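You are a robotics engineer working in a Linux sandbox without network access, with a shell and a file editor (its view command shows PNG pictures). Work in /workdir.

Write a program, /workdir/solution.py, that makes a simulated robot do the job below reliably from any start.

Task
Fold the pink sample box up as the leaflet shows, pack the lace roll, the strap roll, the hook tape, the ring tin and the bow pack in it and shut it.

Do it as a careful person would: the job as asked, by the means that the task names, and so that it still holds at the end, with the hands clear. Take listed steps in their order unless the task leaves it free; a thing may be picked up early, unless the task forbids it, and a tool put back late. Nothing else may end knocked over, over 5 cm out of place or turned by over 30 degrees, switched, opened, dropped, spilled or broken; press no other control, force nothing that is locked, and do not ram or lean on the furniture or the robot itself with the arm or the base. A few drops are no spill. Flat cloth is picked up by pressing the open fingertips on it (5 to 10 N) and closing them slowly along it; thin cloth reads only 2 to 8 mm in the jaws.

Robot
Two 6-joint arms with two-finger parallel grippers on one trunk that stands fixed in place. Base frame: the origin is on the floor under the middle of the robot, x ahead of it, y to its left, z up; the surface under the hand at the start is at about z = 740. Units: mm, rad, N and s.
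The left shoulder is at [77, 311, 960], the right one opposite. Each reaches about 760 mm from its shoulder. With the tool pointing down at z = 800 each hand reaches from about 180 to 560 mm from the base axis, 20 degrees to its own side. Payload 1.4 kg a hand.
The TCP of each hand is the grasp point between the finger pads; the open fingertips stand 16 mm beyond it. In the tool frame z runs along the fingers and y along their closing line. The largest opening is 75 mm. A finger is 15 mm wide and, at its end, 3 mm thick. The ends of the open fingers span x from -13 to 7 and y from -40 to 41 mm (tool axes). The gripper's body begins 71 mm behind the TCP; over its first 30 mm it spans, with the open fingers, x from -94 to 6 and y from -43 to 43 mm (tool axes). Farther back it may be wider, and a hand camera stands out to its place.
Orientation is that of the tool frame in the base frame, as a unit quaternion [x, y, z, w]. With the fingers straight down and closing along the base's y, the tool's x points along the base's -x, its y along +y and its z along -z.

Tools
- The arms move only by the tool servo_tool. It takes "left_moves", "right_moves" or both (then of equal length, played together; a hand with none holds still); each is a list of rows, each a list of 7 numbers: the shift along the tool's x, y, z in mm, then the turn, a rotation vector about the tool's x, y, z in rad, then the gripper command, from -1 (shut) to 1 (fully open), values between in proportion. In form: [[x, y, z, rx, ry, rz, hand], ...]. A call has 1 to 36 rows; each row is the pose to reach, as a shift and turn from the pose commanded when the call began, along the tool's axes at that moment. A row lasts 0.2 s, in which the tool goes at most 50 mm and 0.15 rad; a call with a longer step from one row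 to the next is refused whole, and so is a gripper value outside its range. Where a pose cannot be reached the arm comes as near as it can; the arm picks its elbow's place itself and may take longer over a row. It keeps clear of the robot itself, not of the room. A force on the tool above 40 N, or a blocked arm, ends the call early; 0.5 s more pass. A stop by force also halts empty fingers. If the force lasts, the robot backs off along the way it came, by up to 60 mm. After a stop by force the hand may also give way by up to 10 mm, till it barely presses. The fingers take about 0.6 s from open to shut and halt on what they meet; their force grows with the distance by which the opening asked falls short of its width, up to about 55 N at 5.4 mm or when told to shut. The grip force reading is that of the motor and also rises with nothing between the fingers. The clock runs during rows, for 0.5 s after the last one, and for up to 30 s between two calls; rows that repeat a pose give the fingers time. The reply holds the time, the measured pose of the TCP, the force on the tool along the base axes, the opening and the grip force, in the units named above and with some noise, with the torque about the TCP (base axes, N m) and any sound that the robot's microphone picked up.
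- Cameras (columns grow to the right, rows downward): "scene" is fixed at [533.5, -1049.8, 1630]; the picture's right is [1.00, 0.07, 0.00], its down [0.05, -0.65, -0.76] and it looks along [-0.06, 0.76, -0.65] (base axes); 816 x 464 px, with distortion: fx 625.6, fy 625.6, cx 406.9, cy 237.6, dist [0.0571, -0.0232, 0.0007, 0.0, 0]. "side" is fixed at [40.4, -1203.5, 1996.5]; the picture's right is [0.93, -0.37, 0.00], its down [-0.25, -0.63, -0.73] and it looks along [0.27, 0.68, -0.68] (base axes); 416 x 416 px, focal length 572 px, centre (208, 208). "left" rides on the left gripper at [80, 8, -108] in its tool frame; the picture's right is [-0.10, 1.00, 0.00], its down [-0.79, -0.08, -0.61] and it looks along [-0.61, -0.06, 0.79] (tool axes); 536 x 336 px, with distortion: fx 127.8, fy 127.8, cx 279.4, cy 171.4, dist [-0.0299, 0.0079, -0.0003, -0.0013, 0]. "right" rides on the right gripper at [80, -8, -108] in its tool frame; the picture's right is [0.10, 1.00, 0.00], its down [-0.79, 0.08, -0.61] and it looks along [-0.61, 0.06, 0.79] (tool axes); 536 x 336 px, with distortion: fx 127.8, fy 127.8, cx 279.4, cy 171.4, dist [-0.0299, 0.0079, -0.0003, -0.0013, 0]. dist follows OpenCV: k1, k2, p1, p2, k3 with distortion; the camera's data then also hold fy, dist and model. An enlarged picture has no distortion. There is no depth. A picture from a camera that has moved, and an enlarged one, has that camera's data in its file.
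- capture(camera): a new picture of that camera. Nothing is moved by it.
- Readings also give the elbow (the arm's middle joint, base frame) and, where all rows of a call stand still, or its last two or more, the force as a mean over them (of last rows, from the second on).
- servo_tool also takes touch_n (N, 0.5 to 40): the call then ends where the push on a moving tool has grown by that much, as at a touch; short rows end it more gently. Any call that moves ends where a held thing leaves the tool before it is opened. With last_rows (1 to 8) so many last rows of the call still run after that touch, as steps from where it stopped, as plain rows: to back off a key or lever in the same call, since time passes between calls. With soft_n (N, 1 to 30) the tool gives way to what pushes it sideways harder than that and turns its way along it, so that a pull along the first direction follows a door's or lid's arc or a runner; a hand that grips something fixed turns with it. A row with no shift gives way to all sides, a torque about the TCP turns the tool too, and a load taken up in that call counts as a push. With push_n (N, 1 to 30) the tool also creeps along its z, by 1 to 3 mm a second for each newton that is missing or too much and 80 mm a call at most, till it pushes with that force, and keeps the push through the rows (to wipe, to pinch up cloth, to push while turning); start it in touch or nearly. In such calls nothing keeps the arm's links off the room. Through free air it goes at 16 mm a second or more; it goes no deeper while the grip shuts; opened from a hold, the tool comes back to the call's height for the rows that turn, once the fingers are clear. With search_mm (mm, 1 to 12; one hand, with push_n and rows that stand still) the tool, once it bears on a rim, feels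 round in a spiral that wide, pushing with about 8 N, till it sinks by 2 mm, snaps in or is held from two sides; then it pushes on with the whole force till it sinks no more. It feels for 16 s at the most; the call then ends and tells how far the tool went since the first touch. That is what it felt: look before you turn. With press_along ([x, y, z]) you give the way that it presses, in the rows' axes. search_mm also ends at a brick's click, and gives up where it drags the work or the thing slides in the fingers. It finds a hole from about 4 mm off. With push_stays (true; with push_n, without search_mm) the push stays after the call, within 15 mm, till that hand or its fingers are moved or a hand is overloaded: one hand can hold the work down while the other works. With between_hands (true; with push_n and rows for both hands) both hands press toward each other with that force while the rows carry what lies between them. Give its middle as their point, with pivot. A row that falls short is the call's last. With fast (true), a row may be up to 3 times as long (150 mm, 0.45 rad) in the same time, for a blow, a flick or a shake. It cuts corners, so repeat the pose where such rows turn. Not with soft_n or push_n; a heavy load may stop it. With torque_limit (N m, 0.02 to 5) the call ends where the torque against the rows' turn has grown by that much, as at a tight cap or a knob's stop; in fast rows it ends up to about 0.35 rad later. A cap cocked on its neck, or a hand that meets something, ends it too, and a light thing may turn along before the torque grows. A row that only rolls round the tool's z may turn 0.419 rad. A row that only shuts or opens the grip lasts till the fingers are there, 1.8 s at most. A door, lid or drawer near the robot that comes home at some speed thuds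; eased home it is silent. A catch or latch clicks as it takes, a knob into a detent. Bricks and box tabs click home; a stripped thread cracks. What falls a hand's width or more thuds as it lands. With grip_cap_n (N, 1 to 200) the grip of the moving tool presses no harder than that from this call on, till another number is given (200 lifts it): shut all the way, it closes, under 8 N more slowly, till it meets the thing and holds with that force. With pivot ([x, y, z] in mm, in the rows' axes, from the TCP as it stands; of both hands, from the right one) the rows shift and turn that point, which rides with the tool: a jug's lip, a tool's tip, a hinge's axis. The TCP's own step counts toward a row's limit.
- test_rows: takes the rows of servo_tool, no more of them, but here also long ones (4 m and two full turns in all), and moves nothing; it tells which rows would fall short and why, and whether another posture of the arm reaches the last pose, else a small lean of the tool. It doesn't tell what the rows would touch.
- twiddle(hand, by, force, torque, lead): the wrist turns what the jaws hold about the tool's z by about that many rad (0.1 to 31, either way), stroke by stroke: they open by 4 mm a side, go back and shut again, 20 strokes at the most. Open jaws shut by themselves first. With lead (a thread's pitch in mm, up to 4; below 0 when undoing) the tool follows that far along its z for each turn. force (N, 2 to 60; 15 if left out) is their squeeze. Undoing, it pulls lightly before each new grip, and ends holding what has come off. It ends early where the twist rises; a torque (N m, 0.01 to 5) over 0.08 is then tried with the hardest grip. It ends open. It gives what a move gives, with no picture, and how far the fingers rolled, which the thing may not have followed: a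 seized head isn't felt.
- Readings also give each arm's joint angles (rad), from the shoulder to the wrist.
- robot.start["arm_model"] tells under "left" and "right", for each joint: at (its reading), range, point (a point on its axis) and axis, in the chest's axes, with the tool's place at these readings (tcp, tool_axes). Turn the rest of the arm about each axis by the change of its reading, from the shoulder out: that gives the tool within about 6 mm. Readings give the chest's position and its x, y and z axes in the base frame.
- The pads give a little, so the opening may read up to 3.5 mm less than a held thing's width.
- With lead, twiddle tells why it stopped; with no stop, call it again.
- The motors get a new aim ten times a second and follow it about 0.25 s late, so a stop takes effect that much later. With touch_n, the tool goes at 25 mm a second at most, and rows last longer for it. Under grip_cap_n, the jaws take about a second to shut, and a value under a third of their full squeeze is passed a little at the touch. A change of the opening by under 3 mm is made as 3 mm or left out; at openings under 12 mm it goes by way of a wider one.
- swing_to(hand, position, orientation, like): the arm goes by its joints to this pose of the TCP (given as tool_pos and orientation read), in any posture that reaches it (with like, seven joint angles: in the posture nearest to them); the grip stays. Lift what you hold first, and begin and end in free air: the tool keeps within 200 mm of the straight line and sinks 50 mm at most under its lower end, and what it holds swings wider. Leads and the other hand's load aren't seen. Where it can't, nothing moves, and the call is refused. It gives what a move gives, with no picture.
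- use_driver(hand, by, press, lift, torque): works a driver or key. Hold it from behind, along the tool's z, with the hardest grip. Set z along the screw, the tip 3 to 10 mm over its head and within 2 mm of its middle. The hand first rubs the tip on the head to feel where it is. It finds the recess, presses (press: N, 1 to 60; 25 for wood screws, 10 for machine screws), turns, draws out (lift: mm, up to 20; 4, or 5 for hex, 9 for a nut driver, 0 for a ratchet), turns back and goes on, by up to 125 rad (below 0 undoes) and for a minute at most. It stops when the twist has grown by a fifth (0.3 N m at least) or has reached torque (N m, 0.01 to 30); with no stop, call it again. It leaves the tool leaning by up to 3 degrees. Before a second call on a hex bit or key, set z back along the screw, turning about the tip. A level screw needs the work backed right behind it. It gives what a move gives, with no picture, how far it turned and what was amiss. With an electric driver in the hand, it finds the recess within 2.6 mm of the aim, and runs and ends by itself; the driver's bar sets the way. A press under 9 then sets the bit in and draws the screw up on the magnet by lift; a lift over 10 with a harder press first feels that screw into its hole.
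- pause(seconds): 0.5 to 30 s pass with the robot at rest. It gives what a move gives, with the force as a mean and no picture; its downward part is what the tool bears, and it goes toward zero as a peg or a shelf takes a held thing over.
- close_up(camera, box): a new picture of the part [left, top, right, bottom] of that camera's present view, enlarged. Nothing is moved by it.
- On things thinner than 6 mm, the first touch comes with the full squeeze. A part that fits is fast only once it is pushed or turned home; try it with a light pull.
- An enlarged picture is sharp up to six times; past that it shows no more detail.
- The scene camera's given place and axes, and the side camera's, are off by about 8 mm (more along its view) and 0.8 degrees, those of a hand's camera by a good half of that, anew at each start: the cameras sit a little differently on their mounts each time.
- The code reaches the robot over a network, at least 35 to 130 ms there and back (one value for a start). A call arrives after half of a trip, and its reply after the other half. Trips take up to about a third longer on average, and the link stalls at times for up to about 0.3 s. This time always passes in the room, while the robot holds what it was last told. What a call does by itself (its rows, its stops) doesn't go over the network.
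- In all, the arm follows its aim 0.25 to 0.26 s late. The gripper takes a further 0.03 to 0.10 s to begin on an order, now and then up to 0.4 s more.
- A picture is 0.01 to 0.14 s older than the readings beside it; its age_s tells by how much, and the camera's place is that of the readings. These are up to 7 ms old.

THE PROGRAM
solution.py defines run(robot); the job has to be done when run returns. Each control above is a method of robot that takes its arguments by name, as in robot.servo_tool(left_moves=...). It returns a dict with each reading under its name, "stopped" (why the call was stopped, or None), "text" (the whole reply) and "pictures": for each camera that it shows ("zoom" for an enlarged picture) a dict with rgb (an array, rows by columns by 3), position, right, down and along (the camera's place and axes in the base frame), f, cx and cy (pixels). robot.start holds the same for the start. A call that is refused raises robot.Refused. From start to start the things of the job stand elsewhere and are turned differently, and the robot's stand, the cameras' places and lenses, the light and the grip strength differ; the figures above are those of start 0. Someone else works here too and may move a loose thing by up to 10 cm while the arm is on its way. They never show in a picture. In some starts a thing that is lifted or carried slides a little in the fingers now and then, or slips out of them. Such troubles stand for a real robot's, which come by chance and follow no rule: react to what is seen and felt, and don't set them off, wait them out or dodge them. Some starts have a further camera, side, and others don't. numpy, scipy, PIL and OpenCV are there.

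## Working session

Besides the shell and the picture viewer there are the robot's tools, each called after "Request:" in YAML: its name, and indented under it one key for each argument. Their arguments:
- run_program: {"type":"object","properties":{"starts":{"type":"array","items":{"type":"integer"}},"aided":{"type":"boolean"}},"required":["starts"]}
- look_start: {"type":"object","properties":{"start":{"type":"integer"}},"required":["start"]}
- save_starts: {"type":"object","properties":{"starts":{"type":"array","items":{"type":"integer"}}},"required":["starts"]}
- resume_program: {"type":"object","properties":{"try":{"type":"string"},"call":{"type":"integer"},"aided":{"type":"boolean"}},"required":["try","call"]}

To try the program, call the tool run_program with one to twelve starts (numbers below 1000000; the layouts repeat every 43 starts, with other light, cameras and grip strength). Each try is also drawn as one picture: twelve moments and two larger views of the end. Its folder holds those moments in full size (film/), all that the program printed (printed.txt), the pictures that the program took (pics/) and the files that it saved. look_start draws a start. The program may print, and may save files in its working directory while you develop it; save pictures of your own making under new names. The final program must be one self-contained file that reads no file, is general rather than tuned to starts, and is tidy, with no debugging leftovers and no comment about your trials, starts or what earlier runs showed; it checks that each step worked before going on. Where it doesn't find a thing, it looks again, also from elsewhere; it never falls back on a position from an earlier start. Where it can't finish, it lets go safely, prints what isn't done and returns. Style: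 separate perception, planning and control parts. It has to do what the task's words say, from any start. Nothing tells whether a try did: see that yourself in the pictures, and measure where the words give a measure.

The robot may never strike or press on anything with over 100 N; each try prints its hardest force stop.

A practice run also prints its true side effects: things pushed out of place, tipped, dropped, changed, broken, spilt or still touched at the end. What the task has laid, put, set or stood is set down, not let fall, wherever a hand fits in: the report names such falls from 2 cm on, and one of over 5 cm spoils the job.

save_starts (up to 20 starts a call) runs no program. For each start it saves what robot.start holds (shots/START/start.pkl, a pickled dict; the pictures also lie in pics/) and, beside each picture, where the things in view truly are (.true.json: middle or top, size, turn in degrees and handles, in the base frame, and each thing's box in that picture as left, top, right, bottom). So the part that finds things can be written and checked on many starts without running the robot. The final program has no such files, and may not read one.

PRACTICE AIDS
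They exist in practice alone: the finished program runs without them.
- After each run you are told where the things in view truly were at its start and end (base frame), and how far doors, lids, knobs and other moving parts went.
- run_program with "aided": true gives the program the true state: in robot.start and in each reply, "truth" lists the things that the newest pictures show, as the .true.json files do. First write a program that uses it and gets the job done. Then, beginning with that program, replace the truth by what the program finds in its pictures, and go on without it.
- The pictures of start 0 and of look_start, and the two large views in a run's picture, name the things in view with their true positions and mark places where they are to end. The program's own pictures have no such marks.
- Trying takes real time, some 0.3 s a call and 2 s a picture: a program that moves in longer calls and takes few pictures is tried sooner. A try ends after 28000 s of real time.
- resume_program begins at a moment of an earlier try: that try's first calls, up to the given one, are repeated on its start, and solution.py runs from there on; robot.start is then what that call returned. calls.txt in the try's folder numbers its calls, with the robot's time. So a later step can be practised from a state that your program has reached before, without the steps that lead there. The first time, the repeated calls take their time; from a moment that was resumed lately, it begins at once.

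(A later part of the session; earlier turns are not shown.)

View /workdir/w/m.png

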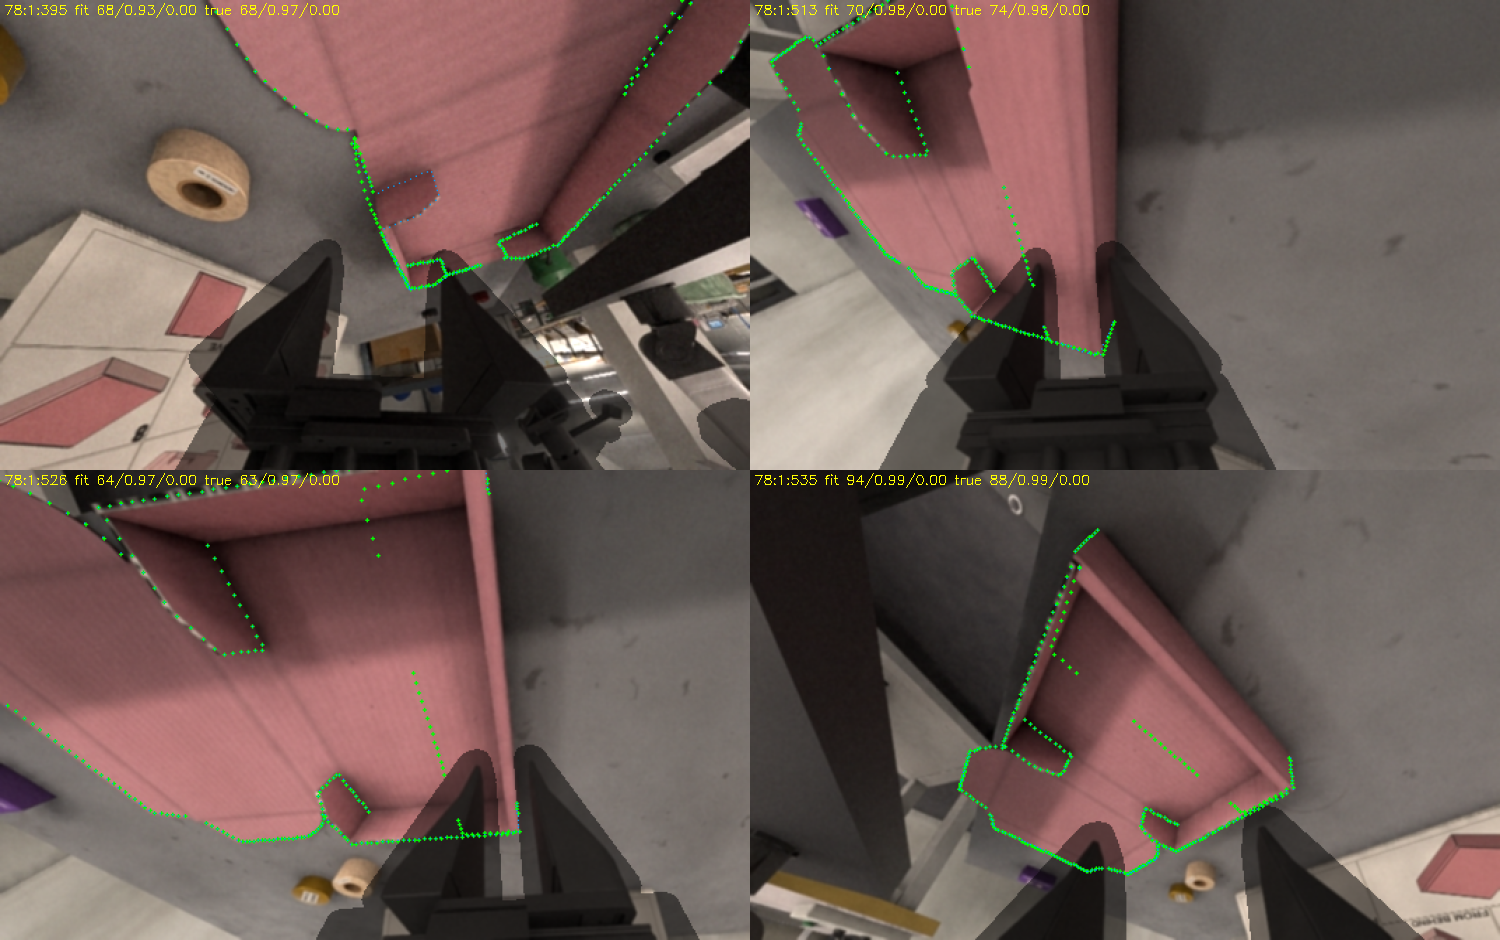

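```bash
cd /workdir; python3 w/lg.py 78 0 66 640 | cut -c1-330 | grep -v "^[0-9]* things"; python3 w/lg.py 78 6 66 600 | cut -c1-330 | grep -v "^[0-9]* things"
```

```text
##### 078_start0

67 >> raise_panel (l right side -1 L0 A56) 55 128 cost 0.4. {rs=20} d3s15p128 67.2/15 55.9/6 =22; {rs=34} d2s15p128 67.0/12 41.5/5 38.4/10 =33; {rs=66} d2s15p128 reached 66.5/10 24.4/0 23.8/0 =66;.
105 >> crease Overfold(l right side -1 L-16 A56) 88 cost 1. {rs=82}. {rs=85 rfe=-3 rbe=-3}.
146 NOTE ['stopped in row 12 (left hand): the force on the tool passed its limit at 42 N (the readings are from after the stop); the commanded pose is now the measured one']
146 TROUBLE a move fell short: stopped in row 12 (left hand): the force on the tool passed its limit at 42 N (th
146 144 l tip [ 48. -55. 4.] aim [ 49. -56. 3.] F [ 0. 1. 23.] ask 75 w 74.7/0
146 145 l tip [ 49. -56. 5.] aim [ 49. -56. 3.] F [ 4. -1. 22.] ask 45 w 45.1/0
146 146 l tip [ 73. -44. 21.] aim [ 73. -44. 21.] F [17. -7. 28.] ask 2 w 2.9/13 {rs=79 rbe=-11 !rs:-7,rbe:-6} {rs=87 rbe=-6}..
176 best_place from cost 105.1: (array([390., 80.]), -140) [] 2s
176 >> draw Clasp(l right side -1 L0 A0) cost 0..
189 >> raise_panel (l left side 1 L0 A-28) 55 128 cost 0.3. {ls=18} d3s15p128 67.2/13 57.9/6 =20;
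207 NOTE ['stopped in row 9 (left hand): the force on the tool passed its limit at 40 N (the readings are from after the stop); the commanded pose is now the measured one']
207 TROUBLE a move fell short: stopped in row 9 (left hand): the force on the tool passed its limit at 40 N (the
207 205 l tip [-78. -26. 3.] aim [-76. -28. 3.] F [-1. 2. 24.] ask 75 w 75/1
207 206 l tip [-75. -25. 4.] aim [-76. -28. 3.] F [-0. 0. 21.] ask 20 w 63.3/15
207 207 l tip [-104. -25. 19.] aim [-104. -25. 19.] F [0. 0. 1.] ask 20 w 47.2/0 {ls=33}...
236 >> raise_panel (l left side 1 L0 A-28) 55 128 cost 0.2 {ls=30} {ls=60} d2s15p128 reached 65.0/10 37.9/0 24.4/0 =60;.
255 >> crease Overfold(l left side 1 L0 A0) 88 cost 0.1. {ls=82}. {ls=85 lfe=-5 !lbe:+6} { !lbe:+5} {lbe=-5}
302 >> fold_ear Roll(r right back ear -1 L-8 first=0) Hold(l L0 (-40, -110) T0 t0) cost 0.3.. {rbe=88 lfe=-8}
326 >> fold_ear Roll(l left front ear 1 L8 first=0) Hold(r L0 (40, 160) T270 t0) cost 0.3 {lbe=-7}. {lfe=79}
348 best_place from cost 10: (array([390., 40.]), 170) [] 23s
348 >> draw Clasp(l left side 1 L-20 A0) cost 0. { E5,-4,-0.4}
360 >> fold_ear Roll(l right front ear -1 L0 first=0) Hold(r L0 (-40, 160) T0 t0) cost 0.. {rfe=81}
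385 >> fold_ear Roll(r left back ear 1 L0 first=0) Hold(l L0 (40, -150) T90 t0) cost 0.. {lbe=87}
408 >> raise_panel (l wall top 1 L0 A0) 20 100 cost 0. {wt=8} d3s15p100 66.0/15 56.7/7 =10; {wt=15} d3s16p100 65.0/11 53.9/7 =15; {wt=20 !lfe:+7} d2s18p100 65.0/16 50.7/7 44.4/15 =20; {wt=24 lbe=84 !lfe:+8} d2s19p100 64.2/15 49.9/7 42.4/15 =24; {ls=89 lfe=72}
458 best_place from cost 3.5: (array([390., 80.]), -170) [] 37s
458 >> draw Clasp(r right side 1 L0 A0) cost 0.1. {ls=86}
472 >> lock_front RollOver(l front wall 1 L0 A20) Hold(r L12 (20, 35) T300 t0) cost 2.8.. {fw=88 wt=77 iw=10 rfe=95 lfe=95}
497 NOTE ['stopped in row 1 (left hand): the held thing left the tool; the commanded pose is now the measured one']
498 NOTE ['stopped in row 1 (left hand): the held thing left the tool; the commanded pose is now the measured one'] {BAD fw=60 wt=65 iw=45 rs=90 rfe=85 lfe=85 E-37,-42,29.5 !fw:-28,iw:-42,lfe:-5 q0.25/35/0.14} {BAD fw=60 wt=65 iw=45 rfe=85 lfe=85 E-12,-30,21.6 !fw:-28,iw:-42 q0.35/43/0.23}
518 TROUBLE the box is not as expected
518 513 l tip [-16. -75. 6.] aim [-20. -72. 13.] F [-1. 1. 18.] ask 0 w 14.5/11
518 514 l tip [-19. -61. 11.] aim [-20. -63. 9.] F [ 4. -3. 1.] ask 28 w 26.8/3
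518 515 l tip [-19. -61. 77.] aim [-20. -63. 76.] F [-0. 0. -1.] ask 28 w 26.7/2 {fw=52 wt=63 iw=49 !wt:+8,iw:-9,rfe:+11,lfe:+10} { !iw:-9,rfe:+9} { !wt:+8,iw:-10,rfe:+9,lfe:+9} {rfe=92 !wt:+8,iw:-10,rfe:+8,lfe:+9}
546 best_place from cost 3.6: (array([390., 80.]), -150) [] 17s
546 >> draw Clasp(l left side 1 L0 A0) cost 0.1 { !wt:+7,iw:-11,rfe:+8,lfe:+8} { !wt:+7,iw:-11,rfe:+8,lfe:+10}
558 >> lock_front RollOver(l front wall 1 L0 A-20) Hold(r L24 (0, 35) T300 t-25) cost 2.4 {rfe=98 lfe=98 !iw:-11,rfe:+14,lfe:+15} { !wt:+7,iw:-11,rfe:+14} {fw=18 iw=0 rfe=84 lfe=85 !fw:+18,wt:-14,iw:-77}
579 TROUBLE the wall has got away
579 576 r tip [-2. 34. 13.] aim [-3. 34. 15.] F [-0. -0. -1.] ask 0 w 0/39
579 577 r tip [-3. 31. 86.] aim [-3. 29. 85.] F [-3. -1. -2.] ask 0 w 0/39
579 578 r tip [356. 369. 214.] aim [359. 369. 214.] F [-0. 1. -0.] ask 75 w 75/0 {fw=13 wt=55 iw=-3 lfe=81 !iw:-60} { !iw:-60} { !iw:-60} { !iw:-60 q0.82/134/0.15}
607 best_place from cost 2.7: stay [] 32s
607 >> lock_front RollOver(l front wall 1 L0 A0) Hold(r L12 (0, 35) T300 t-25) cost 2.7 {rfe=81 !iw:-60} {fw=10 !iw:-62} {fw=14 wt=66 iw=1 !fw:+14,wt:+16,iw:-57}
628 TROUBLE the wall has got away
628 625 r tip [-4. 35. 15.] aim [-3. 34. 15.] F [-5. -0. -3.] ask 0 w 0/39
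628 626 r tip [-4. 29. 85.] aim [-3. 29. 85.] F [-1. 1. -2.] ask 0 w 0/39
628 627 r tip [360. 343. 215.] aim [364. 342. 214.] F [-1. 1. 1.] ask 75 w 75/0 {wt=74 iw=8 !wt:+30,iw:-38} {fw=11 iw=12 !iw:-34}
##### 078_start6

67 >> raise_panel (l right side 1 L0 A28) 55 128 cost 0.7. {rs=15} d3s15p128 66.1/11 42.1/0 =17; {rs=28} d2s15p128 65.0/10 39.8/6 39.8/16 =28; {rs=37} d2s15p128 65.2/10 33.7/10 33.7/11 =39; {rs=65} d2s16p128 reached 57.8/4 25.4/0 25.0/0 =66;.
113 >> crease Overfold(r right side 1 L0 A-56) 88 cost 0.5. {rs=84 rfe=-4 rbe=-4}. {rs=89 rfe=-9 rbe=-9}
148 >> raise_panel (r left side -1 L-6 A56) 55 128 cost 1.4 {rs=86 E15,9,0.1} {rs=83 ls=13 E15,7,-0.1 !ls:+13} d3s16p128 63.5/13 37.1/0 =0; {ls=20 E18,8,-0.2 !rs:-6,ls:+20} d2s16p128 62.3/11 25.9/0 =0; {ls=4 E8,6,0.7} d2s18p128 skidded 53.1/4 =0; {rs=80 ls=13 E18,12,0.9 !rs:-6 q0.69/72/0.01} d4s16p128 65.0/12 46.8/0 =17; {BAD ls
231 >> raise_panel (r left side -1 L-6 A56) 55 128 cost 1.2 {lbe=3 E6,3,0.0}
244 NOTE ['stopped in row 6 (right hand): the held thing left the tool; the commanded pose is now the measured one'] {ls=49} d2s19p128 56.7/9 34.4/12 21.1/2 =48; {ls=65} d2s19p128 reached 51.7/2 24.5/0 24.3/0 =65; {rs=86}
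263 >> crease Overfold(r left side -1 L0 A56) 88 cost 0.6. {ls=84 lfe=-1 lbe=-2 E-5,-8,0.0}. {rs=89 ls=92 lfe=14 E-8,-8,0.1 !ls:+5,lfe:+22,lbe:+6}
299 >> fold_ear Roll(l right front ear -1 L0 first=0) Hold(r L0 (-40, 160) T0 t0) cost 0 { !lbe:+6} {rfe=-14 ls=89 !rfe:-5,lbe:+6} {rfe=81 lbe=-4 !lfe:+20}
319 >> fold_ear Roll(l left front ear 1 L-8 first=0) Hold(r L0 (-40, 160) T330 t0) cost 0.2 {lfe=-4} {lfe=-7} {ls=86 lfe=81}
343 >> fold_ear Roll(l right back ear -1 L-24 first=0) Hold(r L-24 (-40, 240) T120 t0) cost 2.1 {lbe=-8}.
354 NOTE ["left hand out of reach, approached as far as the arm can: row 22 (row 22: the arm would meet the robot's body; short by 2 mm and 0.087 rad)"]
354 TROUBLE a move fell short: out of reach
354 352 l tip [101. 106. 25.] aim [100. 106. 25.] F [0. 1. 0.] ask 40 w 39.8/0
354 353 l tip [ 97. 107. 23.] aim [100. 106. 25.] F [ 1. -0. 0.] ask 0 w 2.5/24
354 354 l tip [72. 67. 26.] aim [90. 53. 25.] F [-0. 0. -1.] ask 0 w 2.3/24 {rs=80 rbe=56}...
378 >> fold_ear Roll(l right back ear -1 L-16 first=55.555268445308386) Hold(r L24 (-40, 240) T300 t0) cost 1.2.. {rbe=86}
400 best_place from cost 2.7: (array([410., 40.]), 170) [] 25s
400 >> draw Clasp(r right side 1 L-10 A0) cost 0..
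414 >> fold_ear Roll(r left back ear 1 L0 first=0) Hold(l L0 (40, -150) T90 t0) cost 0. {rs=83} {lbe=83}
435 >> raise_panel (l wall top 1 L0 A0) 20 100 cost 0.1. {wt=9 !lfe:+5} d3s19p100 66.1/16 56.0/2 =9; {wt=15 !lfe:+5} d2s19p100 66.8/16 55.4/7 =16; {wt=22 !lfe:+11} d2s19p100 66.4/15 52.6/7 43.7/16 =22; {lfe=72 lbe=80}
471 >> lock_front RollOver(l front wall 1 L0 A0) Hold(r L12 (0, 35) T300 t0) cost 2.8.. {fw=88 wt=74 iw=10 rfe=95 lfe=95 !wt:+12,iw:-9}
507 NOTE ['stopped in row 2 (left hand): the force on the tool passed its limit at 227 N (the readings are from after the stop); the commanded pose is now the measured one']
507 TROUBLE a move fell short: stopped in row 2 (left hand): the force on the tool passed its limit at 227 N (th
507 505 l tip [ 1. -66. 36.] aim [ 1. -65. 34.] F [-1. 0. -0.] ask 0 w 8.6/29
507 506 l tip [ 1. -74. 33.] aim [ 1. -73. 14.] F [ 1. 0. 30.] ask 0 w 8.6/30
507 507 l tip [ 8. -82. 5.] aim [ 8. -82. 5.] F [ 2. -0. 1.] ask 28 w 27.5/0 {fw=54 wt=64 iw=50 rs=87 !wt:+11,iw:-14,rfe:+10,lfe:+10} {rfe=103 !wt:+11,iw:-13,rfe:+18} { !wt:+11,iw:-13,rfe:+18} { !wt:+11,iw:-14,rfe:+18}
528 best_place from cost 10: (array([370., 40.]), -160) [] 19s
528 >> draw Clasp(l right side -1 L0 A0) cost 0.1 { !wt:+11,iw:-13,rfe:+18,lfe:+11} { !wt:+11,iw:-13,rfe:+18,lfe:+11}
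540 >> lock_front RollOver(l front wall 1 L16 A20) Hold(r L-24 (20, 35) T30 t-25) cost 3.7 { !wt:+12,iw:-13,rfe:+19} { !wt:+12,iw:-13,rfe:+19} {fw=6 wt=123 iw=10 rfe=85 !fw:+6,wt:+59,iw:-68,lfe:+15}
560 TROUBLE the wall has got away
560 557 r tip [20. 33. 15.] aim [19. 33. 14.] F [-3. -1. -3.] ask 0 w 0/42
560 558 r tip [17. 29. 85.] aim [17. 29. 85.] F [-5. 0. -2.] ask 0 w 0/41
560 559 r tip [270. 387. 214.] aim [270. 388. 213.] F [-1. 0. 1.] ask 75 w 75.1/0 {fw=15 wt=113 iw=3 rbe=84 lfe=92 !wt:+59,iw:-62,lfe:+11} {fw=19 lfe=89 !wt:+58,iw:-60} { !wt:+57,iw:-61,lfe:+8} {wt=107 iw=-1 !wt:+52,iw:-66,lfe:+8}
581 best_place from cost 10: (array([390., 40.]), -160) [] 26s
581 >> draw Clasp(l left side 1 L-10 A0) cost 0.2 {rfe=81 lfe=82 !wt:+54,iw:-64} { !wt:+54,iw:-64}
593 >> lock_front RollOver(l front wall 1 L8 A20) Hold(r L-24 (20, 35) T30 t-25) cost 3.6 {wt=111 iw=3 !iw:-62}
```

```bash
cd /workdir; wc -l n/*.py; ls w | head -80; python3 w/lg.py 78 3 | tail -80
```

```text
   121 n/a_geom.py
   276 n/b_model.py
   619 n/c_see.py
   195 n/d_control.py
   412 n/e_moves.py
   305 n/e_plan.py
   412 n/f_skills.py
   279 n/g_job.py
  2619 total
a.png
base.py
blank.png
build.sh
cal0.pkl
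cam.py
cam0.py
col.py
draw.py
e1.py
e10.py
e11.py
e12.py
e2.py
e3.py
e4.py
e5.py
e6.py
e7.py
e75.py
e76.py
e77.py
e78.py
e79.py
e8.py
e9.py
ed.py
fit0.py
from_lock.py
last.sh
leaf.png
lg.py
m.png
m2.png
maps.py
maps2.py
mk.py
mock.py
mock16.txt
mock8.txt
mocks
mocks.sh
mont.py
n_before78
n_before_job
o1.py
o1.txt
o2.py
o2.txt
o3.py
o4.py
o5.py
o6.py
ov.py
practice.py
prim.py
q1.py
ref.npy
rooms.json
rp.py
sh.py
snap.py
sol_058.py
src_054
t1.py
t2.py
t3.py
t4.py
t5.py
t6.py
t7.py
t8.py
t9.py
tc.py
tk.py
v.py
verbose.py
x1.py
x2.py
x3.py
67 >> raise_panel (l right side -1 L-12 A56) 55 128 cost 0.9. {rs=18} d3s15p128 65.3/12 51.2/6 =19; {rs=32} d2s15p128 64.5/12 39.8/6 39.3/16 =30; {rs=62} d2s15p128 reached 66.8/11 25.2/0 24.7/0 =62;.
104 >> crease Overfold(l right side -1 L-16 A56) 88 cost 1.7. {rs=81}. {rs=87 rfe=-6 rbe=-6}
137 best_place from cost 72.2: (array([350., 80.]), -160) ['lace roll', 'strap roll'] 2s
137 >> transfer Grasp(l L0 T80) Grasp(l L0 T100) cost 0.4 [402. 258.] -> [355. 418.] [ 83. -414.] [0.84 lace [3.1 0.6] moved [5. 0.]] [0.85 lace [1. 0.6] moved [2. 0.]]
155 >> transfer Grasp(l L0 T100) Grasp(l L0 T240) cost 0.5 [295. 206.] -> [265. 388.] [ 175. -390.] [0.80 strap [2.2 1.5] moved [4. 1.]] [0.91 strap [ 0.5 -5.1] moved [3. 1.]]
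173 >> draw Clasp(l right side -1 L10 A-30) cost 0..
187 >> raise_panel (l left side 1 L0 A0) 55 128 cost 0.3. {ls=17} d3s15p128 65.0/16 39.3/0 =17; {ls=29} d2s15p128 64.2/12 48.4/7 39.5/18 =31; {ls=55} d2s15p128 reached 62.9/9 37.4/0 24.2/0 =58; {rs=84 ls=65} d2s15p133 reached 51.7/1 24.7/2 24.2/1 =68;.
235 >> crease Overfold(l left side 1 L0 A0) 88 cost 0.1. {ls=82}. {ls=86 lfe=-6 lbe=-5}
269 >> fold_ear Roll(l left front ear 1 L0 first=0) Hold(r L0 (-40, 160) T330 t0) cost 0.. {lfe=83 lbe=-8}
295 >> fold_ear Roll(r right back ear -1 L0 first=10) Hold(l L0 (-40, -150) T0 t0) cost 1.1.. {rbe=88}
319 best_place from cost 10: (array([390., 40.]), 170) ['hook tape'] 35s
319 >> transfer Grasp(r L24 T160) Grasp(r L24 T80) cost 1.3 [ 235. -222.] -> [ 265. -422.] [241. 437.] [0.81 hook [3.6 1.3] moved [1. 1.]] [0.91 hook [ 5.5 -1.1] moved [ 0. -2.]]
336 >> draw Clasp(l left side 1 L-20 A0) cost 0..
348 >> fold_ear Roll(l right front ear -1 L0 first=0) Hold(r L0 (-40, 160) T0 t0) cost 0.. {rs=88 rfe=83}
370 >> fold_ear Roll(r left back ear 1 L0 first=0) Hold(l L0 (40, -150) T60 t0) cost 0.1.. {rfe=80 lbe=85}
391 >> raise_panel (l wall top 1 L0 A0) 20 100 cost 0. {wt=9} d3s15p100 66.3/16 46.5/0 =9; {wt=15 !lfe:+5} d2s16p100 66.3/16 53.0/5 =16; {wt=20 !lfe:+10} d2s18p100 65.8/15 51.2/7 43.7/18 =21; {lfe=74 lbe=82}
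428 best_place from cost 3: stay ['ring tin'] 38s
428 >> transfer Grasp(r L0 T80) Grasp(r L0 T60) cost 0.3 [ 306. -345.] -> [ 355. -422.] [-48. 447.] [0.82 ring [ 5. -0.2] moved [1.5 0.5]] [0.81 ring [ 5.9 -0.9] moved [-1.5 2.5]]
447 >> lock_front RollOver(l front wall 1 L-8 A20) Hold(r L12 (0, 35) T300 t0) cost 3.. {fw=88 wt=78 iw=10 rfe=95 lfe=95 !wt:-5} <click, click> {ls=89 !iw:-89,rfe:+5,lfe:+5} { !wt:-10,iw:-80,rfe:+5,lfe:+5}
490 best_place from cost 3.5: (array([390., 80.]), 180) [] 16s
490 >> draw Clasp(l right side -1 L0 A0) cost 0.1 { !wt:-10,iw:-80,rfe:+5,lfe:+5} { !wt:-11,iw:-81,rfe:+5,lfe:+5}
501 >> lock_front RollOver(l front wall 1 L0 A0) Hold(r L12 (0, 35) T300 t0) cost 2.3 {rs=91 !wt:-10,iw:-81,rfe:+5} { !wt:-11,iw:-81,lfe:+5} {wt=72 !wt:-18,iw:-80,rfe:+5,lfe:+5} { !wt:-14,iw:-82,rfe:+5,lfe:+5} {fw=91 wt=78 iw=14 rbe=84 !wt:-9,iw:-79,rfe:+5,lfe:+5}
551 best_place from cost 2.4: stay [] 16s
551 >> lock_front RollOver(l front wall 1 L0 A0) Hold(r L12 (0, 35) T300 t0) cost 2.4 { !wt:-9,iw:-78,rfe:+5} { !wt:-9,iw:-78,rfe:+5} {wt=72 iw=10 !wt:-15,iw:-82,rfe:+5,lfe:+5} { !wt:-11,iw:-86,rfe:+5,lfe:+5} {wt=79 iw=15 !iw:-81,rfe:+5,lfe:+5}
600 best_place from cost 2.4: stay [] 18s
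600 >> lock_front RollOver(l front wall 1 L0 A0) Hold(r L12 (0, 35) T300 t0) cost 2.4 { !iw:-81,rfe:+5} { !wt:-5,iw:-81,rfe:+5} {wt=72 iw=10 !wt:-11,iw:-86,rfe:+5,lfe:+5} { !wt:-11,iw:-86,rfe:+5,lfe:+5} {wt=79 iw=15 !wt:-5,iw:-80,rfe:+5,lfe:+5}
649 best_place from cost 2.4: stay [] 17s
649 >> lock_front RollOver(l front wall 1 L0 A0) Hold(r L12 (0, 35) T300 t0) cost 2.4 { !wt:-5,iw:-80,lfe:+5} { !wt:-6,iw:-80,rfe:+5} {wt=76 iw=10 !wt:-8,iw:-84,rfe:+5,lfe:+5}
676 TROUBLE the inner wall has not gone home
676 674 l tip [ 4. -62. 5.] aim [ 2. -56. 16.] F [ 2. -1. 3.] ask 27 w 26.5/0
676 675 l tip [ 3. -61. 6.] aim [ 2. -59. 11.] F [-5. 2. -2.] ask 23 w 22.6/0
676 676 l tip [ 4. -67. 10.] aim [ 2. -67. 12.] F [-2. 1. -1.] ask 0 w 0/19 {wt=80 !wt:-6,iw:-81,rfe:+5,lfe:+5} { !wt:-6,iw:-81,rfe:+5} { !wt:-7,iw:-83,rfe:+5,lfe:+5} {ls=86 !wt:-8,iw:-84,lfe:+5}
696 things lace [0. 0.6] 0.63; strap [-1.5 -3.1] 0.88; hook [ 4.5 -0.1] 0.90; ring [ 5.4 -1.4] 0.70; bow [4.8 1.5] -1 0.85
696 best_place from cost 2.7: stay [] 18s
696 >> lock_front RollOver(l front wall 1 L0 A0) Hold(r L12 (0, 35) T300 t0) cost 2.7 { !wt:-7,iw:-82} { !wt:-7,iw:-82} {wt=77 !wt:-9,iw:-82,lfe:+5}
722 TROUBLE the inner wall has not gone home
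722 720 l tip [ 7. -60. 5.] aim [ 1. -53. 16.] F [ 2. -2. 2.] ask 27 w 28.1/0
722 721 l tip [ 3. -59. 5.] aim [ 1. -56. 11.] F [-2. 0. -1.] ask 23 w 22.6/0
722 722 l tip [ 3. -64. 10.] aim [ 1. -64. 11.] F [-0. 0. -1.] ask 0 w 0/19 {wt=85 iw=96 rfe=90 rbe=87 ls=89 lfe=90}. {wt=91 iw=102 !wt:+5,iw:+9} {ls=87 !wt:+5,iw:+9}
742 things lace [0. 0.6] 0.61; strap [-1.5 -3.1] 0.88; hook [ 4.5 -0.1] 0.91; ring [ 5.9 -0.9] 0.71; bow [4.7 2.4] -1 0.87
742 best_place from cost 14.6: (array([490., 130.]), 140) [] 6s
742 >> draw Clasp(l front wall 1 L-10 A0) cost 0 { !iw:+7} { !wt:+5,iw:+7}
754 >> raise_panel (r right lid wing 1 L6 A25) 55 128 cost 0.6. {rlw=23} d3s19p128 61.9/18 50.7/8 =26; {rlw=62 ls=89} d2s19p128 reached 56.9/13 29.6/0 20.3/0 =62; {fw=89}
783 >> crease Overfold(r right lid wing 1 L0 A0) 89 cost 0.1. {rlw=91}
805 >> raise_panel (r left lid wing -1 L0 A25) 55 128 cost 0.2. {llw=24} d3s19p128 60.6/17 46.3/7 =24; {llw=36} d2s19p128 53.8/16 34.8/8 29.9/16 =35; {llw=64} d2s19p128 reached 50.2/6 20.0/0 19.8/0 =65;.
844 >> crease Overfold(r left lid wing -1 L0 A12.5) 89 cost 0.2. {llw=89}
861 >> raise_panel (l lid flap -1 L0 A0) 56 101.87878787878788 cost 0.8. {lf=20} d3s19p102 61.1/23 46.0/8 =22; {lf=34} d2s19p102 reached 54.9/20 34.8/6 34.8/6 =34; {lf=59} d2s19p114 reached 48.9/5 26.5/0 26.3/0 =59;.
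898 >> crease_lid WingLift(r left lid wing -1 L-20 A20 follow=0.2) Hold(l L0 (0, 10) T60 t0) cost 0.7 {rfe=94 lfe=94 !wt:+5,iw:+7,lfe:+5} { !wt:+5,iw:+7} {bw=15 !wt:+5,iw:+7}
917 >> stand_lid LidPush(r back wall -1 L0 A0) Hold(l L0 (-20, 0) T30 t25) cost 1.8 { !wt:+5,iw:+7,lfe:+5} { !wt:+5,iw:+7,rfe:+5,lfe:+5} {BAD lid=52 E11,39,10.4 !bw:-24,lid:+45 q0.37/3/0.28} {BAD bw=21 lid=31 lf=55 E-12,32,8.8 !bw:-17,lid:+25 q0.73/12/0.08}
936 TROUBLE the box is not as expected
936 932 l tip [-21. 5. 78.] aim [-23. 5. 84.] F [10. 7. -0.] ask 0 w 0/41
936 933 r tip [-198. 580. 211.] aim [-196. 580. 210.] F [0. 0. 0.] ask 75 w 74.9/0
936 934 l tip [ 45. 176. 119.] aim [ 46. 177. 119.] F [-1. 1. -1.] ask 75 w 74.6/0 {BAD bw=47 lid=84 E-77,80,1.3 !bw:+9,lid:+78 q0.62/11/0.53} {BAD bw=53 lid=81 E-10,-11,2.5 !bw:+15,lid:+74,lf:+5 q0.71/18/0.42} {BAD bw=61 lid=72 E-39,19,34.9 !bw:+24,lid:+65,lfe:+5 q0.43/8/0.37} {BAD bw=44 lid=71 E11,32,25.2 !bw:+8,lid:+64,lfe:+5 q0.78/19/0.54} {bw=38 lid=5 rs=87 !wt:+8,llw:+7} {llw=86 !wt:+8,rfe:+5,llw:+6}
957 things lace [0. 0.6] 0.62; strap [-3.5 -3.1] 0.87; hook [ 4.5 -0.1] 0.91; ring [ 5.4 -1.4] 0.72; bow [4.5 2.2] -1 0.86
957 >> transfer Grasp(r L-35 T0) Grasp(r L-35 T0) cost 1.8 [ 465. -455.] -> [538. 96.] [-55. -31.] [0.90 bow [4.3 1. ] -1 moved [-0.2 -1.2]] { !wt:+8,iw:+10} [0.90 bow [0.8 0.7] -1 moved [2.8 0.8]]
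979 >> transfer Grasp(l L0 T100) Grasp(l L0 T320) cost 0 [356. 418.] -> [477. 187.] [ 55. -31.] [0.83 lace [ 1. -0.4] moved [ 1. -1.]] {rlw=86 lbe=85 !iw:+6} [0.81 lace [2.1 2.6] moved [1. 5.]]
997 >> transfer Grasp(l L0 T240) Grasp(l L0 T100) cost 0.1 [264. 390.] -> [425. 155.] [55. 35.] [0.90 strap [ 0.5 -4.1] moved [ 4. -1.]] { !iw:+6} [0.75 strap [ 0.6 -2.7] moved [2. 1.]]
1016 >> transfer Grasp(r L-24 T200) Grasp(r L-24 T140) cost 1.5 [ 264. -424.] -> [487. 57.] [-55. 35.] [0.87 hook [ 4.5 -0.1] moved [0. 0.]] {llw=81 !iw:+6,lfe:+6} [0.53 hook [ 0.6 -1.7] moved [-1. -4.]]
1036 >> transfer Grasp(r L36 T60) Grasp(r L36 T120) cost 1.2 [ 353. -420.] -> [265. -62.] [-34. 286.] [0.85 ring [ 4.9 -0.9] moved [-0.5 0.5]] [0.92 ring [ 2.9 -0.6] moved [1.5 0.5]]
1053 >> transfer Grasp(l L12 T100) Grasp(l L12 T120) cost 2.2 [266. -62.] -> [481. 126.] [0. 2.] [0.84 ring [3.4 0.9] moved [0.5 1.5]] { !iw:+6,lfe:+5} [0.69 ring [ 0.8 -2.2] moved [-1.5 -1.5]]
1075 best_place from cost 10: (array([450., 130.]), 180) [] 9s
1075 >> draw Clasp(l right side 1 L0 A0) cost 0.6 {rs=90 rlw=82 !iw:+6,rlw:-7} { !iw:+6,rlw:-9}
1087 >> shut_lid LidPush(r back wall -1 L0 A25) Tuck(l front wall 1 L0 A30) cost 1.4 {lf=53 rlw=88 !wt:+5,iw:+7,lfe:+5} { !wt:+5,iw:+7,lfe:+5} {BAD bw=89 lid=59 !wt:+5,iw:+7,lid:+21,lf:-79,lbe:-7 q0.70/26/0.21} {bw=90 lid=68 E-23,-12,0.1 !wt:+5,iw:+7,lid:+29,lf:-81,lbe:-7 q0.77/18/0.08} {bw=42 lid=29 lf=77 !wt:+5,iw:+8,lid:+6,lf:-6 q0.77/121/0.05} {lid=26 lf=82 rlw=91 !wt:+5,iw:+8,rfe:+5,lfe:+5}
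1136 >> shut_lid LidPush(r back wall -1 L0 A25) Tuck(l front wall 1 L0 A30) cost 1.5 {llw=77 !iw:+7,rfe:+5,lfe:+5} { !iw:+7,lfe:+5} {fw=91 bw=90 lid=54 !lid:+11,lf:-51 q0.79/42/0.13} {bw=39 lid=31 !wt:+5,iw:+7,lid:+8,lfe:+5} {bw=43 lid=27 !wt:+5,iw:+7}
1180 best_place from cost 1.6: stay [] 9s
1180 >> shut_lid LidPush(r back wall -1 L0 A25) Tuck(l front wall 1 L0 A30) cost 1.6 {llw=73 !iw:+6} { !iw:+6} {bw=89 lid=52 E1,-5,0.6 !lid:+9,lf:-51,lbe:-5 q0.71/40/0.11} {bw=60 lid=29 lf=74 rbe=90 !wt:+5,iw:+7,lf:-10}
1223 route right cost 15.3 {BAD  E-33,-106,-6.6 !bw:+32,lid:+7,lf:-51 q0.27/20/0.52} {BAD  E-7,-48,3.7 !bw:+29,lf:-51 q0.50/27/0.67}
1230 TROUBLE the box is not as expected
1230 1225 r tip [101. 649. 272.] aim [101. 651. 271.] F [ 1. -2. -0.] ask 75 w 74.9/0
1230 1226 r tip [ 98. 652. 215.] aim [101. 651. 213.] F [-2. 1. 1.] ask 75 w 74.9/0
1230 1228 l tip [ 37. 137. 163.] aim [ 37. 136. 155.] F [1. 0. 2.] ask 75 w 74.9/0 {bw=25 lid=33 lf=87 E2,5,0.4 !bw:-6,lid:+9,lf:-21} {fw=88 bw=29 lf=82 !bw:-6,lid:+8} { !wt:+5,iw:+7,bw:-7,lid:+8} {lid=31 E-1,1,2.8 !wt:+5,iw:+7,bw:-7,lid:+8}
1250 things
1250 best_place from cost 3: (array([410., 80.]), 170) [] 11s
1250 >> draw Clasp(l right side -1 L0 A0) cost 0.2 { !wt:+6,iw:+8,bw:-6,lid:+7} { !wt:+5,iw:+7,bw:-6,lid:+7}
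1262 >> shut_lid LidPush(r back wall -1 L0 A25) Tuck(l front wall 1 L0 A30) cost 1.4 {rbe=87 !wt:+5,iw:+7,bw:-5} { !wt:+5,iw:+7,lid:+7} {bw=88 lid=51 !lid:+8,lf:-53,lbe:-6 q0.71/39/0.07} {bw=44 lid=27 !wt:+5,iw:+7} { !wt:+5}
1308 best_place from cost 1.4: stay [] 9s
1308 >> shut_lid LidPush(r back wall -1 L0 A25) Tuck(l front wall 1 L0 A30) cost 1.4 { !wt:+5,iw:+6} { !wt:+5,iw:+6} {bw=88 lid=50 E-1,-6,-0.1 !wt:+5,lid:+7,lf:-50,lbe:-5 q0.73/39/0.05} {bw=53 lid=26 !wt:+5,iw:+7} {bw=47 lid=23 !wt:+5,iw:+7}
1355 best_place from cost 1.6: stay [] 9s
1355 >> shut_lid LidPush(r back wall -1 L0 A25) Tuck(l front wall 1 L0 A30) cost 1.6 { !wt:+5,iw:+6,lfe:+5} { !wt:+5,iw:+6} {bw=90 lid=54 !lid:+11,lf:-50} {bw=54 lid=27 !wt:+5,iw:+7,lfe:+5} {bw=47 lid=23 !wt:+5,iw:+7}
1405 FAILED shutting the lid Trouble('it does not stay as it should')
```

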